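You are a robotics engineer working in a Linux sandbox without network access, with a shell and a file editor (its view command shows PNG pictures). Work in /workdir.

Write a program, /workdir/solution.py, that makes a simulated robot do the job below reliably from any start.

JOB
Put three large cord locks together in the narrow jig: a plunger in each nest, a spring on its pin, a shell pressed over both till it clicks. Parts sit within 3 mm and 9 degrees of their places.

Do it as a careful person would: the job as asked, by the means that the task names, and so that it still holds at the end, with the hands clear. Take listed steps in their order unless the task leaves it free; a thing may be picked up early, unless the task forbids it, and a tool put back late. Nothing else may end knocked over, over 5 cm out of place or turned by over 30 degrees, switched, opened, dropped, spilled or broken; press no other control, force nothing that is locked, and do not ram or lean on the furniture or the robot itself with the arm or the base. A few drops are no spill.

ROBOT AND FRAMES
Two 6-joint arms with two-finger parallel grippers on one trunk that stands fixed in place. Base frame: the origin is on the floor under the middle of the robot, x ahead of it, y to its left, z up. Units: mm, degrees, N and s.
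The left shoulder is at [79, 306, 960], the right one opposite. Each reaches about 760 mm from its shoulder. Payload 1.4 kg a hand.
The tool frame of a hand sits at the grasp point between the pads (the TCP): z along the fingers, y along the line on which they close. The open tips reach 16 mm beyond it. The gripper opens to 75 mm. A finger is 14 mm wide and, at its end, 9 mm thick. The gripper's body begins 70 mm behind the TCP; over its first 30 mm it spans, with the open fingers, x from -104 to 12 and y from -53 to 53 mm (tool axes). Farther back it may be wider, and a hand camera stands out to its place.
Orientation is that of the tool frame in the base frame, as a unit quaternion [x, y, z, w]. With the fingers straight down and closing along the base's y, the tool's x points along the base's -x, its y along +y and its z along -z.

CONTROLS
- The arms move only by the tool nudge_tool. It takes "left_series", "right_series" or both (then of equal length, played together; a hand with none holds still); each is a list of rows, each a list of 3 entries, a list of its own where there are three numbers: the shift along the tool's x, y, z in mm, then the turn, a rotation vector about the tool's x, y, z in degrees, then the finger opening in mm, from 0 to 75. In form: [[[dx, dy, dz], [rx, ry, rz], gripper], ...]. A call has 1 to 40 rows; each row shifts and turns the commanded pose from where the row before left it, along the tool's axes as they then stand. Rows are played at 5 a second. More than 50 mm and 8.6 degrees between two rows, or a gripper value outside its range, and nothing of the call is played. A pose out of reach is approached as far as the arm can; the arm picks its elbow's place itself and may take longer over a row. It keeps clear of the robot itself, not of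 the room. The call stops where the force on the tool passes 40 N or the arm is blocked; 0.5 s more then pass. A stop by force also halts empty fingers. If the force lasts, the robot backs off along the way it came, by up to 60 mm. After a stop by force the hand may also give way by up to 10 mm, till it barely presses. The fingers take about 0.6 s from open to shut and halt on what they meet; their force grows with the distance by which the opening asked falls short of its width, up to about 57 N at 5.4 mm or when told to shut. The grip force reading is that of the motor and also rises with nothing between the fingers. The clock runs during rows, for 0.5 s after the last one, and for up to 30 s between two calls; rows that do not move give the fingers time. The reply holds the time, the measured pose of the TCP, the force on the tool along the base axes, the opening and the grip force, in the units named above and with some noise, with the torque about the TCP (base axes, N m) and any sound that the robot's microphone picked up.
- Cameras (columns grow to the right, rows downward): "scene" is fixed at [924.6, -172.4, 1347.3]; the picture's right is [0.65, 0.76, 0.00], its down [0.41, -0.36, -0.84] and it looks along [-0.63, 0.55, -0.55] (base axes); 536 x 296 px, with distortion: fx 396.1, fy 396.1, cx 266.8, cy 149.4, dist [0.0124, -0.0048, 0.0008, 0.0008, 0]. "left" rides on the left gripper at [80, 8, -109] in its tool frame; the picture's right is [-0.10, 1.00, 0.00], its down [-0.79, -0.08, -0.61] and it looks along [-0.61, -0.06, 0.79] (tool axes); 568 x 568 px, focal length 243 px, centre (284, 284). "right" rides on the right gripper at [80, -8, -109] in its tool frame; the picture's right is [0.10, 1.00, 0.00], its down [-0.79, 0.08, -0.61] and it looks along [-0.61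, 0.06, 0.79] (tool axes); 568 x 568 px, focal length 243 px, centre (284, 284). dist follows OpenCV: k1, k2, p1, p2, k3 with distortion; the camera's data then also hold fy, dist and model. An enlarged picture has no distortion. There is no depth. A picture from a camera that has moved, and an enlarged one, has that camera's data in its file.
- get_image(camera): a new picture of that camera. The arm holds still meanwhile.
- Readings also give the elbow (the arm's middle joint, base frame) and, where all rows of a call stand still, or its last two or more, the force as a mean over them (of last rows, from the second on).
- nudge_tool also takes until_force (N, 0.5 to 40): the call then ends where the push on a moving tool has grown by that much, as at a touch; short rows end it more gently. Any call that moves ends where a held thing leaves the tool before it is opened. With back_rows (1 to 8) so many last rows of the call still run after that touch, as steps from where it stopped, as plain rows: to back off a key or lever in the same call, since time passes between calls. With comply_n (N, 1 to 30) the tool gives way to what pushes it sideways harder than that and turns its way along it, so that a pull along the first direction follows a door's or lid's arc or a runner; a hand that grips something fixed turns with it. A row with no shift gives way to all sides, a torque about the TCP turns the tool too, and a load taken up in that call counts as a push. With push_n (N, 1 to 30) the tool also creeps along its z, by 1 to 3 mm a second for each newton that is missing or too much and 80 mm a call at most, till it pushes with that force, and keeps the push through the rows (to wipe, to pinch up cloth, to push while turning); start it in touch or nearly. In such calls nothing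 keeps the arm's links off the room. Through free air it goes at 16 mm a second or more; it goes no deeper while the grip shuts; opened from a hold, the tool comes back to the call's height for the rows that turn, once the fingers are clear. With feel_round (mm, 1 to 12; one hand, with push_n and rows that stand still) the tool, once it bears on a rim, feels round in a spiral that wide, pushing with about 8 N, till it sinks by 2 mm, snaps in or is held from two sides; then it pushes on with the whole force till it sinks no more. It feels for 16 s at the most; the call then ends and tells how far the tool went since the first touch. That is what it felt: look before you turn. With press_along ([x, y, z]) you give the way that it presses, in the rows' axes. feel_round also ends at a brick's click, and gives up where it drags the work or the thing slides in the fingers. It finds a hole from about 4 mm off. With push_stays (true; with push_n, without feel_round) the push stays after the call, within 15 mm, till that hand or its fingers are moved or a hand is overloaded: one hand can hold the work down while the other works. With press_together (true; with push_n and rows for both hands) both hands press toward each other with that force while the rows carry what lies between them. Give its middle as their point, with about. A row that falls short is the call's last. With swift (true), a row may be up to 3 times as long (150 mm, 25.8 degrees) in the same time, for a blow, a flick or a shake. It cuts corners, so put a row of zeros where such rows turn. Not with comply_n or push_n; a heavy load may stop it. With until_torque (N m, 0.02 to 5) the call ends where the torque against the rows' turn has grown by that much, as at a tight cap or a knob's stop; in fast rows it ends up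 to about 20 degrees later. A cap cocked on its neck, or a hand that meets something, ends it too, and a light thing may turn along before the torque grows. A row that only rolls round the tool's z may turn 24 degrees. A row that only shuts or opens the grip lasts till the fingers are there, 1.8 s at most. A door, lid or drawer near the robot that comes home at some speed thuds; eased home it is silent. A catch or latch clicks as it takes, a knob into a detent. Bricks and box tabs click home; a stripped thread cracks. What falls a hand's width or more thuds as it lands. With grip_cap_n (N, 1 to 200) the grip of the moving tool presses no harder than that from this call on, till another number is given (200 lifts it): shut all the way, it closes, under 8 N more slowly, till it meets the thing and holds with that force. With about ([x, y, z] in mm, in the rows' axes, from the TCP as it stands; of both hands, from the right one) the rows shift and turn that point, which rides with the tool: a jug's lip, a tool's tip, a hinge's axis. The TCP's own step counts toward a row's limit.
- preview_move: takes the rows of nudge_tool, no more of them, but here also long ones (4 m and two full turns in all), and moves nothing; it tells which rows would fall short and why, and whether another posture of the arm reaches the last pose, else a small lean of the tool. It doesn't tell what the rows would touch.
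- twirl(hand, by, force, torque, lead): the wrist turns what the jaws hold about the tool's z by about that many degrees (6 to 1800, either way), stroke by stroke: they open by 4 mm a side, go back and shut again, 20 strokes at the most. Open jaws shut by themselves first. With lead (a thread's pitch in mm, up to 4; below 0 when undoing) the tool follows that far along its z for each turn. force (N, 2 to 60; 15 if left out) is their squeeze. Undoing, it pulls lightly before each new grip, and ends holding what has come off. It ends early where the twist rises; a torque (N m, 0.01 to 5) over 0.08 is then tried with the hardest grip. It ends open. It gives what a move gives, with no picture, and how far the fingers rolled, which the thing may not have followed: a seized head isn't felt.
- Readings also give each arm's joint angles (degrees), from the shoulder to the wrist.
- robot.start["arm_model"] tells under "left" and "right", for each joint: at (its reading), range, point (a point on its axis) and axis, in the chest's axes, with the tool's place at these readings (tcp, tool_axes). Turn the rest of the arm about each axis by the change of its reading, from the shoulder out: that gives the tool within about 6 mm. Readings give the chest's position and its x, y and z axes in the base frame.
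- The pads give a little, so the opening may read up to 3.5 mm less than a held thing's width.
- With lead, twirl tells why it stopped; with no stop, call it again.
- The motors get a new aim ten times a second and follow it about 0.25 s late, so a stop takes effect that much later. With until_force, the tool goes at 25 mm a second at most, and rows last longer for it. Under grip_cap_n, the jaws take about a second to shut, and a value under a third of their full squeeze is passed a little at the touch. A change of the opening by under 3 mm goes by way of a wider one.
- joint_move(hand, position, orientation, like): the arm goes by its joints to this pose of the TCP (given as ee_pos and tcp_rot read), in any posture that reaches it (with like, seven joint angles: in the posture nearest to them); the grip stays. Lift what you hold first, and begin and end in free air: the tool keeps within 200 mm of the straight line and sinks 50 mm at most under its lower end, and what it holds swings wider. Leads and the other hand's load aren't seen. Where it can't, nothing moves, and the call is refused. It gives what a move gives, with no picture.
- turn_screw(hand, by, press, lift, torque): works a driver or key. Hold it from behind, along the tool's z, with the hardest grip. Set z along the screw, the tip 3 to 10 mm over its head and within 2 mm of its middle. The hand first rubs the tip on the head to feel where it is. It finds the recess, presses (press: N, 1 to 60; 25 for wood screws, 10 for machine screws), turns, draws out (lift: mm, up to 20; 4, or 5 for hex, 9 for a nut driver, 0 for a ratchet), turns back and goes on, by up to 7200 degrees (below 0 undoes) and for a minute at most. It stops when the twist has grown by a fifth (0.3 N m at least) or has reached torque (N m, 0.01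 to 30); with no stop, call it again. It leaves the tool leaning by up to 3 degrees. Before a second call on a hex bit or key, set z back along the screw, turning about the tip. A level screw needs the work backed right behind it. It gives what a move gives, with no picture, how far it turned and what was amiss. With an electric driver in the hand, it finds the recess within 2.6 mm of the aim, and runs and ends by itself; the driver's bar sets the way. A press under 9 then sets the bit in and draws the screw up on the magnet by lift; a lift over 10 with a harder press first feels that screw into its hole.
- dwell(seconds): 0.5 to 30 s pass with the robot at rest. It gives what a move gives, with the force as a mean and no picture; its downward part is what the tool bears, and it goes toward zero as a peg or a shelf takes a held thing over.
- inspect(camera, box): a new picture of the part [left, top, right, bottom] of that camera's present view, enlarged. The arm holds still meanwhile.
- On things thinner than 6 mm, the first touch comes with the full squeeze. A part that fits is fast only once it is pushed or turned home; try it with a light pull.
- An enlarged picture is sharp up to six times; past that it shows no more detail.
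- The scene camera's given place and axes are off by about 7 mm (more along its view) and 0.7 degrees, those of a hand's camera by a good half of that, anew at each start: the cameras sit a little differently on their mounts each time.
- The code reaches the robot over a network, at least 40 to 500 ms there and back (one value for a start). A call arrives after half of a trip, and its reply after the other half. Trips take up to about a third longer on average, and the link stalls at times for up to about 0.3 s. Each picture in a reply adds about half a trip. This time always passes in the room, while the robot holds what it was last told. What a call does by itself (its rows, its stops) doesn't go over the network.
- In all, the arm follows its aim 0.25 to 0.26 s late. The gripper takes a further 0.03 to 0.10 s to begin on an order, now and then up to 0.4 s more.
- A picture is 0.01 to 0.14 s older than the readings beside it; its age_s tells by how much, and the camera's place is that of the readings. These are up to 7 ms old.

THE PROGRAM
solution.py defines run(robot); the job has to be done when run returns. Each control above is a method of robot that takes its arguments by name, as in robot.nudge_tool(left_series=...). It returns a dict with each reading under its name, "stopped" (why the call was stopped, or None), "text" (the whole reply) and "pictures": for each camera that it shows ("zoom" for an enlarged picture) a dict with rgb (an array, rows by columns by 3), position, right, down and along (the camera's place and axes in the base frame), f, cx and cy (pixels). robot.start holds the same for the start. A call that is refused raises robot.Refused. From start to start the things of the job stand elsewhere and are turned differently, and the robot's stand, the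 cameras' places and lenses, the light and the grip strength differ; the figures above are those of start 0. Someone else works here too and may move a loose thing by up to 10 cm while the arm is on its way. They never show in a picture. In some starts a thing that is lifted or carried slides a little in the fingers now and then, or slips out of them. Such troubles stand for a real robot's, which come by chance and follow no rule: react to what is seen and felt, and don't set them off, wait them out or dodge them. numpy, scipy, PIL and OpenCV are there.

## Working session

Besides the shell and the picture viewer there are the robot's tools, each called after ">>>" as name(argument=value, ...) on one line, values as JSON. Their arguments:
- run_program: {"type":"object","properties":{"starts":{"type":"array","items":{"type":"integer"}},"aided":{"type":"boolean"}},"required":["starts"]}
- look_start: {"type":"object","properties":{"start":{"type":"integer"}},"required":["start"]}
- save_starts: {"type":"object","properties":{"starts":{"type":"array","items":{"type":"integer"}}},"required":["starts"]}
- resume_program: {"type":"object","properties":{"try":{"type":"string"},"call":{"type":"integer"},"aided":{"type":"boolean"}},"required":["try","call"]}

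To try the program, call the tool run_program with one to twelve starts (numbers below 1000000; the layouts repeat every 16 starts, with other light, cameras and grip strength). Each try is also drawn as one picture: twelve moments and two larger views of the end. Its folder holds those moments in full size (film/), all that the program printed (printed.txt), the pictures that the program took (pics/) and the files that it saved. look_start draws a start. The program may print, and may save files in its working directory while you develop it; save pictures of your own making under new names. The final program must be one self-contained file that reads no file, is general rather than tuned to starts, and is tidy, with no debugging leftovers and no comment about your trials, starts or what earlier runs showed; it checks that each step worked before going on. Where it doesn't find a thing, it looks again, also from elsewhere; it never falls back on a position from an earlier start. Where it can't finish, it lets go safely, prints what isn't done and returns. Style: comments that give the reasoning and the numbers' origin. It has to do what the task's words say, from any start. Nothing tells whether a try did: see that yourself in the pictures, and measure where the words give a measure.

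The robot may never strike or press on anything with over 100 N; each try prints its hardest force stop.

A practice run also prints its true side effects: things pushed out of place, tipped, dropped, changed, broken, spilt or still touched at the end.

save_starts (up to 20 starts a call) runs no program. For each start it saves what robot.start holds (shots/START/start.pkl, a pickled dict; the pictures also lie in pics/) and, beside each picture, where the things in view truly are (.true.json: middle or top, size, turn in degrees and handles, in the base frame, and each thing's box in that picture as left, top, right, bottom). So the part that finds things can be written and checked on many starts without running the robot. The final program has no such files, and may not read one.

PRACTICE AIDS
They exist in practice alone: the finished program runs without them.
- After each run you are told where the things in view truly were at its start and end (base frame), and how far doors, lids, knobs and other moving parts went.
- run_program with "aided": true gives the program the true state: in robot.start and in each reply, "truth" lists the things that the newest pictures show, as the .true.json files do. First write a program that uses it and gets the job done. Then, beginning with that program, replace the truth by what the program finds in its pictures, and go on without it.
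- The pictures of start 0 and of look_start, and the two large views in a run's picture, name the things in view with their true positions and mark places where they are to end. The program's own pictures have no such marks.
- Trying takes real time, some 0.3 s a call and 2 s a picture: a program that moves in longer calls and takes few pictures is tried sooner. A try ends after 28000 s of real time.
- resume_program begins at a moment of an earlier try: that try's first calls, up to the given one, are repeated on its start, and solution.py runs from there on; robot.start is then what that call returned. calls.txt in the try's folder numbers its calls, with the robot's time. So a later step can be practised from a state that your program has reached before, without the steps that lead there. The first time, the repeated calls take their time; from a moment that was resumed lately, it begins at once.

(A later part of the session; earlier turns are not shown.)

```bash
cd /workdir/dev; cat lg.sh; ./lg.sh 022_start8 170 | grep -v "^    obs" | head -330
```

```text
#!/bin/bash
# usage: lg.sh 019_start0 [width] -> compact log
cat /workdir/runs/$1*/log.txt | sed 's/np.float64//g; s/np.True_/T/g; s/np.False_/F/g; s/\[ */[/g; s/  */ /g; s/-0\. /0 /g; s/-0\.\]/0]/g; s/\([0-9]\)\. /\1 /g; s/\([0-9]\)\.\]/\1]/g; s/ \]/]/g' | cut -c1-${2:-170}
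 grip 1 14 13.8 
 grip 4 14 14.1 
survey 11 [538 103 740] board [13.9 -122.5 0] leaflet [-17.6 203.6 0] cpu 15
order ['pl0', 'sp0', 'sh0', 'pl1', 'pl2', 'sp1', 'sp2', 'sh1', 'sh2'] cpu 2
review t=11
 note 24 cpu 41 unsure set()
 found shell [-147.9 -129 14] up [0.1 0 1] doubt 0.0 nest None home False
 found shell [28.6 -228.8 14] up [0.1 0 1] doubt 0.0 nest None home False
 found shell [173 -75.2 14] up [0.1 0 1] doubt 0.0 nest None home False
 found plunger [-163.4 -55.7 11.4] up [0 0 1] doubt 0.0 nest None home False
 found plunger [234.4 -131.2 11.4] up [0 0 1] doubt 0.0 nest None home False
 found plunger [54.9 -65.8 20.4] up [0 0 1] doubt 0.0 nest None home False
 found spring [38.2 -162.2 17.4] up [0 0 1] doubt 0.0 nest None home False
 found spring [-30.3 -179 17.4] up [0 0 1] doubt 0.0 nest None home False
 found spring [-92.2 -239.6 8.4] up [0 0 1] doubt 0.0 nest None home False
 found spring [32.2 -162.4 11.6] up [0 1 0] doubt 0.3 nest None home False
 found spring [76.3 -169.5 11.6] up [0 1 0] doubt 0.9 nest None home False
FETCH plunger 0 t=11 call 24
 grasp left cost 0.0 (seat 0.0) [54.9 -65.8 20.4] axis [0 -1 0] tilt 21 rough False cpu 0
 fix 26 left 0.95
 fix 28 left 0.92
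 obs 32 jigo88 brdo90 fngs0
 obs 32 plo98 pls98 | pl [0.1 0 0.1] [-0.1 -0.1 2]
 confirm 32 plunger [55 -65.7 20.5] up [0 0 1] doubt 0.0 nest None home False moved [0.1 0 0.1]
 grasp left cost 0.0 (seat 0.0) [55 -65.7 20.5] axis [0 -1 0] tilt 24 rough False cpu 0
 obs 35 jigo89 brdo0 fngs68 pls98 plo0
 at 17.0 miss [1.3 -0.6 0 0.1 -0.1 -0.1] F [-5.5 2.7 2.5] 
 obs 38 jigo80 brdo82 fngs72 pls100 plo94
 at 0.0 miss [-2.4 0 -1 -0.1 0.1 0.1] F [-1 -0.6 2.3] 
 obs 41 jigo89 brdo81 fngs63 pls98 plo92
 at 0.0 miss [0.6 -1.2 0.8 0 0.3 0] F [-8.7 4.6 1.1] 
 grip 42 3.2 5.7 
 obs 45 jigo90 brdo0 fngs59 pls86 plo92 | pl [0.4 0.2 -0.9] [-1.1 0.2 0]
 target t=87 final True [-68.5 0 28.8] up [0 0 1] tilt 24 cpu 0
 fix 47 left 0.92
 obs 49 jigo92 fngs80 pls95 plo89 | pl [0.9 -0.1 1.3] [0.4 0.5 -0.1]
 obs 52 jigo85 fngs93 pls94 plo96 | tool [-0.7 -1.4 0.6] [0 0 -0.1]
 at 10.0 miss [0.3 -2.3 0.2 -0.4 0.1 -0.4] F [0.1 0.3 2.2] 
 obs 55 jigo88 fngs90 pls95 plo97
 at 10.0 miss [0 -3.1 -0.6 -0.4 0.2 -0.4] F [-4.1 1.9 2.2] 
 obs 58 jigo87 fngs92 pls94 plo96
 at 10.0 miss [0.2 -0.3 0.6 -0.2 -0.4 -0.1] F [-0.4 0.4 2.9] 
 obs 61 jigo90 fngs82 pls91 plo95
 at 1.0 miss [-0.1 0.1 2.8 -0.5 -0.3 -0.1] F [-2.3 0.6 8] 
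 grip 62 14.7 14.8 
 obs 65 jigo89 fngs94
 seek shell 0.17 [8.1 1.2 -1.6 0.6 -0.4 0] cpu 1.1
 seek plunger 0.99 [-0.3 0.1 -4 -0.1 -0.3 0.4] cpu 1.2
 obs 65 jigo89 fngs94 plo98 pls91
 spring? False [0.02 0.02 0.01 0 0 0 0]
 examine 65 0 [('plunger', True, False, '[-0.2 0.1 -0.1]')]
FETCH spring 0 t=110 call 65
 grasp left cost 0.0 (seat 0.0) [-92.2 -239.6 8.4] axis [0.6 0.8 0] tilt 18 rough False cpu 2
 fix 67 left 0.98
 obs 71 jigo- brdo90 fngs90
 obs 71 spo100 sps100
 confirm 71 spring [-91.8 -239.6 8.6] up [0 0 1] doubt 0.0 nest None home False moved [0.3 -0.3 0.2]
 grasp left cost 0.0 (seat 0.0) [-91.8 -239.6 8.6] axis [0.9 0.5 0] tilt 18 rough False cpu 0
 fix 73 left 0.96
 obs 76 jigo- brdo- fngs81 sps99 spo100
 at 11.4 miss [0.1 -1.7 1 0 -0.4 0.1] F [-0.4 0.3 2.3] 
 obs 79 jigo- brdo- fngs78 sps100 spo100
 at 0.0 miss [-0.7 -1.2 0.5 0 -0.2 0.2] F [-0.1 0.2 4.1] 
 grip 80 2.0 4.5 
 obs 83 jigo- brdo- fngs96 sps99 spo100 | sp [-0.4 0 -1.2] [0 -4.2 0]
 target t=136 final True [-68.8 0.1 40.5] up [0 0 1] tilt 15 cpu 0
 fix 85 left 0.92
 obs 87 jigo89 fngs76 pls90 plo94 sps- spo100
 obs 90 jigo90 fngs97 pls90 plo98 sps- spo95 | tool [-1.2 -3 0.8] [-0.1 0 -0.3]
 at 12.3 miss [4.1 -3.5 2.6 0.3 -2.3 0] F [-0.4 -0.4 2.1] 
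 obs 93 jigo90 fngs- pls85 plo98 sps- spo84
 at 12.3 miss [1.8 -2.4 0.1 0.2 1.2 0.1] F [-7.2 1.3 0.4] 
 obs 96 jigo89 fngs85 pls89 plo97 sps- spo83
 at 12.3 miss [-2.8 -0.6 -2.5 0.7 1.9 0.1] F [2.6 -1.8 0.2] 
 obs 99 jigo87 fngs88 pls90 plo95 sps- spo86
 at 12.3 miss [-1.4 -0.8 -0.3 0.1 0.5 0.3] F [-5.4 0.9 0.7] 
 obs 102 jigo84 fngs85 pls87 plo96 sps- spo86 | sp [0.3 0 0.1] [-0.1 2.3 0]
 at 12.3 miss [-0.6 0.3 1.9 0.8 2.5 0.2] F [-0.4 -0.6 2.7] 
 obs 105 jigo84 fngs83 pls72 plo97 sps- spo89
 at 4.5 miss [-1.9 -1.8 2.8 0.5 0.6 0.6] F [-2.2 0.8 5.9] 
 obs 108 jigo82 fngs80 pls87 plo93 sps- spo94 | sp [0.2 0 0] [0 2 0.1]
 at 12.3 miss [-0.6 -0.3 0.8 -0.3 1.9 -0.2] F [-0.6 -0.1 2] 
 obs 111 jigo85 fngs82 pls84 plo95 sps- spo83
Setback: the spring has slid in the fingers
 fix 113 left 0.92
 obs 115 jigo89 fngs87 sps- spo100 | sp [-0.5 0 -0.3] [0 -2.9 0]
 target t=173 final True [-68.3 0.6 40.3] up [0 0 1] tilt 21 cpu 0
 fix 117 left 0.94
 obs 119 jigo89 fngs84 pls91 plo81 sps- spo91 | sp [1.1 0 -0.3] [-0.1 6 0.1]
 obs 122 jigo88 fngs91 pls90 plo89 sps- spo89
 at 12.3 miss [1.3 0.7 1.2 -0.1 -0.5 0.2] F [0.5 -0.1 1.9] 
 obs 125 jigo85 fngs94 pls87 plo88 sps- spo73
 at 12.3 miss [-1.9 -2.2 -2.2 -2.3 -1 0.2] F [2.1 -0.1 1.4] 
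 obs 128 jigo86 fngs84 pls87 plo86 sps- spo96 | sp [0 0 -0.3] [0.1 -2.9 0]
 at 12.3 miss [0.4 -2.2 0.2 -2.4 -2.1 -0.2] F [2.1 -1.1 2] 
 obs 131 jigo86 fngs78 pls92 plo76 sps- spo90
 at 12.3 miss [-0.4 -0.7 -0.2 0 -0.2 0.2] F [2.4 0.4 1.9] 
 obs 134 jigo85 fngs80 pls91 plo77 sps- spo74 | sp [0.2 0 -0.3] [0 3.3 0]
 at 4.5 miss [-1 -1.3 4.3 3.1 2.1 0.5] F [4.4 0.1 9.8] 
 obs 137 jigo85 fngs85 pls93 plo87 sps- spo87
 at 12.3 miss [-2.3 -1.7 -3 0.5 0.9 -0.1] F [5.8 -1.3 -0.2] 
 obs 140 jigo87 fngs87 pls94 plo85 sps- spo92
 at 12.3 miss [1.8 0.7 3.9 -0.6 -0.5 0.1] F [-1.2 -0.7 2.4] 
 obs 143 jigo88 fngs87 pls93 plo88 sps- spo93
 at 12.3 miss [1.2 -0.6 3.3 -0.4 -0.4 -0.3] F [-0.5 0.6 1.5] 
 obs 146 jigo85 fngs85 pls89 plo87 sps- spo87 | sp [-0.1 0 -0.3] [0 -2.7 0]
 at 12.3 miss [-1.2 -1.5 0 -2.1 -1.5 -0.4] F [-3.6 2 1.6] 
 obs 149 jigo85 fngs82 pls91 plo82 sps- spo80
 at 12.3 miss [0.4 -1 0.5 -1.1 -0.9 -0.1] F [-1.5 1.1 2.8] 
 obs 152 jigo86 fngs72 pls93 plo76 sps- spo87
 at 4.5 miss [0.4 -2.5 4.7 0.4 -0.5 0.8] F [1.3 1.1 9.5] 
 obs 155 jigo85 fngs64 pls93 plo77 sps- spo80
 at 12.3 miss [-1.5 -1.1 -0.9 -0.1 0.5 0.9] F [-6.8 1.5 0.8] 
Setback: the hand did not get to its place
 fix 157 left 0.93
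 obs 159 jigo93 fngs82 sps- spo94 | sp [0.3 0 -0.1] [0 2.4 0]
 target t=224 final False [-110 -270 8.4] up [0 0 1] tilt 22 cpu 15
 fix 161 left 0.95
 obs 163 jigo- brdo- fngs96 sps- spo100 | sp [-0.2 0 -0.1] [0.1 -2.6 0]
 obs 166 jigo- brdo- fngs58 sps- spo100
 at 5.0 miss [-0.2 0.4 0.7 -0.7 -0.7 0.2] F [-1.2 0.8 2.6] 
 sink 167 5.4 [-1.9 1.5 11] None
 grip 168 13.5 13.3 
 obs 173 jigo- brdo- fngs85
 obs 173 spo100 sps100
 confirm 173 spring [-110.4 -268.7 8.4] up [0 0 1] doubt 0.0 nest None home False moved [0.2 -0.3 -1.9]
FETCH spring 0 t=255 call 173
 grasp left cost 0.0 (seat 0.0) [-110.4 -268.7 8.4] axis [0.9 0.5 0] tilt 18 rough False cpu 2
 fix 175 left 0.96
 obs 179 jigo- brdo- fngs90
 obs 179 spo100 sps93
 confirm 179 spring [-109.7 -268.2 8.6] up [0 0 1] doubt 0.0 nest None home False moved [0.9 -0.2 0.1]
 grasp left cost 0.0 (seat 0.0) [-109.7 -268.2 8.6] axis [0.9 0.5 0] tilt 18 rough False cpu 0
 obs 182 jigo- brdo- fngs76 sps97 spo100
 at 11.4 miss [-1.2 0.2 0.2 -0.1 -0.2 0.1] F [-0.6 -0.4 3.3] 
 obs 185 jigo- brdo- fngs86 sps93 spo100
 at 0.0 miss [-0.1 -0.5 0.5 -0.2 -0.1 0.2] F [0.2 1.3 3.2] 
 grip 186 2.0 4.5 
 obs 189 jigo- brdo- fngs91 sps100 spo100 | sp [-0.4 -0.1 -1.4] [0.2 -4.3 0]
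 target t=273 final True [-68.1 0.5 40.4] up [0 0 1] tilt 14 cpu 0
 fix 191 left 0.9
 obs 193 jigo90 fngs63 pls92 plo92 sps- spo100
 obs 196 jigo89 fngs89 pls92 plo92 sps- spo87
 at 12.3 miss [2.9 -2 2 0.2 -0.7 -0.6] F [0.5 0.4 1.8] 
 obs 199 jigo89 fngs- pls91 plo93 sps- spo78
 at 12.3 miss [1 -1.7 0.2 0.2 -0.1 -0.6] F [-1 0.1 2.7] 
 obs 202 jigo89 fngs- pls91 plo92 sps- spo87
 at 12.3 miss [-0.5 -0.4 0.3 0.5 0.1 -0.5] F [-0.1 -0.5 2.5] 
 obs 205 jigo88 fngs- pls88 plo92 sps- spo77 | sp [0.4 0 0] [-0.2 2.9 0.1]
 at 4.5 miss [-1.2 -0.7 3.8 1.7 2.5 -0.4] F [-0.5 -0.1 9.1] 
 obs 208 jigo88 fngs77 pls93 plo93 sps- spo88 | sp [-0.7 0 -0.4] [-0.1 -1.2 0]
 at 12.3 miss [0.3 -2 -0.7 -1.2 -1.1 0.2] F [-1.9 -0.3 1.4] 
 obs 211 jigo89 fngs80 pls93 plo93 sps- spo85
 at 12.3 miss [0.2 -0.3 0.5 0.3 0.3 -0.2] F [-1 0.4 2.9] 
 obs 214 jigo88 fngs72 pls88 plo94 sps- spo75
 at 4.5 miss [-0.2 -1.1 3.5 1.3 0.7 -0.1] F [-2.1 0.4 6.6] 
 obs 217 jigo87 fngs84 pls93 plo93 sps- spo90
 at 12.3 miss [0.2 -1 -0.2 -0.6 -0.8 0.2] F [0.5 -1.4 1.5] 
 obs 220 jigo89 fngs75 pls94 plo92 sps- spo79
 at 12.3 miss [-0.3 -0.9 -0.4 -0.2 -0.4 -0.1] F [-2.8 2 2.5] 
 obs 223 jigo88 fngs71 pls90 plo93 sps- spo93 | sp [-0.1 0 -0.5] [-0.1 2.1 0]
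 at 4.5 miss [-0.2 -0.9 2.8 1.3 1.5 0] F [3.9 -0.1 7.8] 
 obs 226 jigo87 fngs73 pls93 plo94 sps- spo85
 at 12.3 miss [0.6 0.1 0.1 -0.1 0.1 0.5] F [-2.5 0.2 2.5] 
 obs 229 jigo86 fngs71 pls85 plo93 sps- spo82 | sp [0.4 0 -0.2] [-0.1 2.3 0.1]
 at 4.5 miss [-1.5 -0.7 3.1 1.4 1.8 0.6] F [4.1 -0.9 8.7] 
 obs 232 jigo88 fngs77 pls89 plo93 sps- spo76 | sp [-0.8 0 -0.9] [0.1 1.2 0]
Setback: the spring has slid in the fingers
 fix 234 left 0.91
 obs 236 jigo89 fngs83 sps- spo93 | sp [0.4 0 0.3] [0.1 -7.5 0]
 target t=325 final True [-68.4 0.2 40.4] up [0 0 1] tilt 14 cpu 0
 fix 238 left 0.91
 obs 240 jigo88 fngs68 pls90 plo96 sps- spo100
 obs 243 jigo84 fngs- pls90 plo97 sps- spo75
 at 12.3 miss [0.5 -1.1 1.5 0.7 1.8 -0.4] F [-0.3 0.6 2.6] 
 obs 246 jigo83 fngs88 pls89 plo96 sps- spo73 | sp [0.5 0 -0.1] [-0.1 2.6 0]
 at 12.3 miss [-1.9 -1.2 -1.8 0.6 2.9 -0.2] F [1.2 -2.3 0.1] 
 obs 249 jigo83 fngs82 pls89 plo96 sps- spo75
 at 12.3 miss [-0.2 -0.7 0.6 0.2 1 0.1] F [-0.7 0.1 1.8] 
 obs 252 jigo83 fngs86 pls83 plo93 sps- spo79
 at 4.5 miss [-1.4 -2 4.6 0.1 2 0.4] F [2 0.7 9.9] 
 obs 255 jigo82 fngs86 pls90 plo97 sps- spo75
 at 12.3 miss [0.1 -0.6 1.2 -0.6 -0.3 0.6] F [-0.1 -0.1 2.1] 
 obs 258 jigo82 fngs85 pls88 plo95 sps- spo85 | sp [0.4 0 0] [-0.1 2.1 0.1]
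Setback: the spring has slid in the fingers
 fix 260 left 0.92
 obs 262 jigo89 fngs89 sps- spo100 | sp [-0.6 0 -0.6] [0.1 -5.8 0]
 target t=350 final False [-230 -165 8.4] up [0 0 1] tilt 15 cpu 10
 fix 264 left 0.96
 obs 266 jigo- brdo88 fngs93 sps- spo100 | sp [0.1 0 -0.1] [0 -2.7 0]
 obs 269 jigo- brdo- fngs62 sps- spo100
 at 5.0 miss [0 0.1 -0.3 -0.6 -0.9 -0.4] F [-0.3 -0.5 2.7] 
 sink 270 4.4 [0.2 0.8 7.7] None
 grip 271 13.5 13.4 
 obs 276 jigo- brdo100 fngs88
 obs 276 spo100 sps99
 confirm 276 spring [-230.9 -164.4 8.5] up [0 0 1] doubt 0.0 nest None home False moved [-0.3 0.1 -1.4]
FETCH spring 0 t=375 call 276
 grasp left cost 0.0 (seat 0.0) [-230.9 -164.4 8.5] axis [1 0.2 0] tilt 18 rough False cpu 1
 fix 278 left 0.96
 obs 282 jigo- brdo99 fngs94
 obs 282 spo100 sps98
 confirm 282 spring [-231 -164.3 8.4] up [0 0 1] doubt 0.0 nest None home False moved [0 0.1 0]
 grasp left cost 0.0 (seat 0.0) [-231 -164.3 8.4] axis [1 0.2 0] tilt 18 rough False cpu 0
 obs 285 jigo- brdo- fngs87 sps100 spo100
 at 11.4 miss [-0.2 -0.2 0.4 0.1 -0.2 -0.5] F [0 -0.3 2.8] 
 obs 288 jigo- brdo- fngs79 sps99 spo100
 at 0.0 miss [-1.3 -0.1 -0.1 0 -0.3 -0.1] F [-0.3 0.2 3.1] 
 obs 291 jigo- brdo- fngs76 sps99 spo100
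 at 0.0 miss [-0.2 -1.3 0.4 0.2 -0.1 -0.1] F [0.5 0.4 3.1] 
 grip 292 2.0 4.3 
 obs 295 jigo- brdo97 fngs95 sps100 spo100 | sp [-0.5 0 -0.8] [0 -4.3 0]
 target t=394 final True [-68.2 0.6 40.3] up [0 0 1] tilt 16 cpu 0
 fix 297 left 0.92
 obs 299 jigo89 fngs70 pls91 plo86 sps100 spo99 | sp [-0.3 0 -1.1] [0 6 0]
 obs 302 jigo87 fngs90 pls92 plo85 sps100 spo85
 at 12.3 miss [1.1 -0.5 1 -0.3 -0.6 0.1] F [-1.2 -0.7 3] 
 obs 305 jigo88 fngs83 pls92 plo85 sps99 spo85
Setback: the spring has slid in the fingers
 fix 307 left 0.93
 obs 309 jigo92 fngs90 sps100 spo90 | sp [0.9 0 0.8] [0 -0.7 0]
 target t=411 final True [-68.2 0.5 40.4] up [0 0 1] tilt 20 cpu 0
 fix 311 left 0.9
 obs 313 jigo86 fngs89 pls87 plo96 sps91 spo94
 obs 316 jigo88 fngs91 pls88 plo92 sps91 spo84
 at 12.3 miss [0.4 -0.9 0.5 -0.5 0.4 0.6] F [0.2 0.6 2.7] 
 obs 319 jigo86 fngs96 pls86 plo97 sps91 spo91 | sp [-0.4 0 -0.1] [-0.2 -2.6 0]
 at 12.3 miss [0.9 0 1.6 0.5 -2.7 0.1] F [0.8 0 2.3] 
 obs 322 jigo88 fngs85 pls84 plo96 sps99 spo91
 at 12.3 miss [2.8 1 -0.3 0.2 -0.1 0] F [-3.7 1.5 1] 
 obs 325 jigo89 fngs92 pls84 plo99 sps100 spo90 | sp [0.2 0 0.3] [-0.1 2.2 0.1]
 at 12.3 miss [-0.8 -0.8 -0.4 -0.4 2.8 0] F [-0.1 0.8 3.1] 
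 obs 328 jigo90 fngs92 pls87 plo96 sps- spo94
 at 4.5 miss [-2.4 -1.4 4 0.3 1.3 0.3] F [-2.6 1 9.6] 
 obs 331 jigo85 fngs96 pls89 plo96 sps98 spo83 | sp [0.2 0 -0.4] [-0.1 2.4 0]
 at 12.3 miss [-1.4 -0.2 0.5 -1 2.4 0] F [-0.8 -0.3 1.9] 
 obs 334 jigo86 fngs98 pls87 plo94 sps100 spo77
 at 12.3 miss [-1.3 0 0.1 -0.3 1.9 0] F [1.2 -0.2 2.7] 
 obs 337 jigo85 fngs97 pls86 plo95 sps- spo85 | sp [0.2 0 0.1] [-0.1 2.7 0.1]
Setback: the spring has slid in the fingers
 fix 339 left 0.91
 obs 341 jigo90 fngs96 sps96 spo97 | sp [-0.6 0 -1.2] [0.1 -10.2 0]
 target t=444 final False [-110 -270 8.4] up [0 0 1] tilt 19 cpu 9
 fix 343 left 0.92
 obs 345 jigo- brdo- fngs92 sps- spo100 | sp [0 0 -0.1] [0.1 -4.4 0.1]
 obs 348 jigo- brdo- fngs- sps- spo100
 at 5.0 miss [1.3 -0.6 0.9 -0.5 -1.4 -0.2] F [0.4 0.7 2.5] 
 sink 349 5.5 [-0.1 1.3 6.6] None
 grip 350 13.3 13.2 
 obs 355 jigo- brdo- fngs-
 obs 355 spo100 sps100
 confirm 355 spring [-109.4 -269.7 8.5] up [0 0 1] doubt 0.0 nest None home False moved [-0.4 -0.1 -1.4]
FETCH plunger 1 t=467 call 355
 grasp left cost 2.0 (seat 0.0) [-163.4 -55.7 11.4] axis [0 1 0] tilt 18 rough False cpu 0
 fix 357 left 0.98
 obs 361 jigo84 brdo- fngs99 | tool [-1.6 -0.3 0.2] [-0.4 0.1 0.3]
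 obs 361 plo95 pls92
 confirm 361 plunger [-163.4 -55.7 11.4] up [0 0 1] doubt 0.0 nest None home False moved [0 0 0]
 grasp left cost 2.0 (seat 0.0) [-163.4 -55.7 11.4] axis [0 1 0] tilt 18 rough False cpu 0
 obs 364 jigo83 brdo- fngs100 pls94 plo93
 at 16.7 miss [0.6 0.7 -0.9 0.2 0.6 -0.2] F [0.3 0.7 2.4] 
 obs 367 jigo87 brdo- fngs95 pls95 plo92
 at 0.0 miss [1.6 -1.1 -0.1 0.3 0.2 0.2] F [-0.3 0.3 2.8] 
 obs 370 jigo89 brdo- fngs87 pls96 plo92
 at 0.0 miss [-1.8 0 0.4 0.1 0.1 -0.3] F [-0.2 0.3 2.5] 
 obs 373 jigo87 brdo- fngs93 pls96 plo88
 at 0.0 miss [-0.5 0.3 0.2 0 0.1 -0.2] F [-0.6 0.5 2.5] 
 grip 374 3.2 5.9 
 obs 377 jigo85 brdo- fngs100 pls96 plo91
 target t=492 final True [0 0 28.8] up [0 0 1] tilt 18 cpu 0
 fix 379 left 0.9
 obs 381 jigo89 fngs76 pls100 plo87 | pl [0.5 0 -0.7] [0 -0.2 0]
 obs 384 jigo90 fngs72 pls99 plo94
 at 10.0 miss [0.4 1.3 1.9 0.3 -0.3 0] F [-0.3 -0.5 2.3] 
 obs 387 jigo90 fngs74 pls96 plo95
 at 10.0 miss [-0.4 0.1 -0.3 0.1 0.3 -0.1] F [-6.4 2.6 1.4] 
 obs 390 jigo88 fngs- pls94 plo92
 at 1.0 miss [0.1 0.1 0.3 0.1 0.3 -0.1] F [-1 0.9 2.6] 
 grip 391 14.9 14.7 
 obs 394 jigo89 fngs75
 seek shell 0.49 [1.5 0.8 -10.2 -0.7 1.6 -0.5] cpu 0.6
 seek plunger 0.98 [0 -0.1 -4.1 -0.1 -0.4 0] cpu 0.6
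 obs 394 jigo89 fngs78 plo98 pls92
 spring? False [0 0 0 0 0 0.01 0.01]
 examine 394 1 [('plunger', True, False, '[0 -0.1 -0.1]')]
FETCH plunger 2 t=512 call 394
 grasp right cost 6.0 (seat 0.1) [234.4 -131.2 11.4] axis [1 0 0] tilt 39 rough False cpu 0
 fix 397 right 0.93
 fix 399 right 0.98
 obs 403 jigo- brdo- fngs0
 obs 403 plo0 pls97 | pl [-1.3 -3.7 0] [0 0.1 2.9]
 confirm 403 plunger [233.1 -131.1 11.4] up [0 0 1] doubt 0.0 nest None home False moved [-0.9 1 0]
 grasp right cost 6.0 (seat 0.1) [233.1 -131.1 11.4] axis [1 0 0] tilt 39 rough False cpu 0
 obs 406 jigo- brdo- fngs84 pls96 plo92 | tool [-4.1 -2.6 0.9] [0.3 -0.3 0]
 at 20.3 miss [2.1 -1.7 -2.1 -0.7 -0.3 -0.2] F [0.5 -0.7 1.9] 
 obs 409 jigo- brdo- fngs72 pls92 plo92
 at 0.0 miss [0.9 -3.3 -2.2 -0.5 0 0.3] F [0.8 0.3 2.4] 
 obs 412 jigo- brdo- fngs67 pls86 plo92
 at 0.0 miss [-2.4 0.9 0.8 -0.4 -0.2 0.2] F [0 -0.1 1.9] 
 obs 415 jigo- brdo- fngs68 pls86 plo94
 at 0.0 miss [-0.1 -0.5 -0.3 -0.5 0.2 -0.1] F [-3.5 -0.4 1.7] 
 grip 416 27.7 30.1 
 obs 419 jigo- brdo- fngs79 pls77 plo95
 target t=550 final False [130 -270 11.4] up [0 0 1] tilt 39 cpu 19
 fix 421 right 0.98
 obs 423 jigo88 brdo98 fngs95 pls97 plo89
 obs 426 jigo- brdo97 fngs86 pls99 plo91
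 at 5.0 miss [-0.7 0.3 1.3 0.2 0.2 -0.1] F [-0.8 1 3.1] 
 sink 427 6.0 [0.3 0.3 3.8] None
 grip 428 39.1 39.2 
 obs 433 jigo94 brdo98 fngs92
 obs 433 plo93 pls97 | pl [-2.3 -1.4 0.8] [-0.2 0.4 -7.5]
 confirm 433 plunger [130.2 -268 12.2] up [0 0 1] doubt 0.0 nest None home False moved [0.8 0.2 0.1]
FETCH plunger 2 t=584 call 433
 grasp left cost 0.5 (seat 0.1) [130.2 -268 12.2] axis [0 -1 0] tilt 36 rough False cpu 0
 fix 436 left 0.87
 obs 440 jigo- brdo- fngs73 | tool [-0.5 1.3 1.7] [-0.5 0.2 0]
 obs 440 plo91 pls95 | pl [-0.3 4 1.2] [-0.1 0.2 4.3]
 confirm 440 plunger [130.5 -268.1 12.6] up [0 0 1] doubt 0.0 nest None home False moved [0.1 -0.3 0.3]
 grasp left cost 0.5 (seat 0.1) [130.5 -268.1 12.6] axis [0 -1 0] tilt 36 rough False cpu 0
 fix 442 left 0.87
 obs 445 jigo- brdo- fngs79 pls97 plo92
 at 17.7 miss [-0.9 0.7 0 -0.3 0.2 0.3] F [0.7 0.5 2.7] 
 obs 448 jigo- brdo- fngs78 pls94 plo83
 at 0.0 miss [-0.2 0.4 -0.1 -0.3 0.4 0.4] F [-2.6 2.6 3] 
 grip 449 3.2 5.9 
 obs 452 jigo- brdo- fngs96 pls99 plo87 | pl [-0.4 0.1 -0.8] [-1 -0.5 0.1]
 target t=613 final True [68.5 0 28.8] up [0 0 1] tilt 35 cpu 0
 fix 454 left 0.88
 obs 456 jigo83 fngs72 pls93 plo91
```

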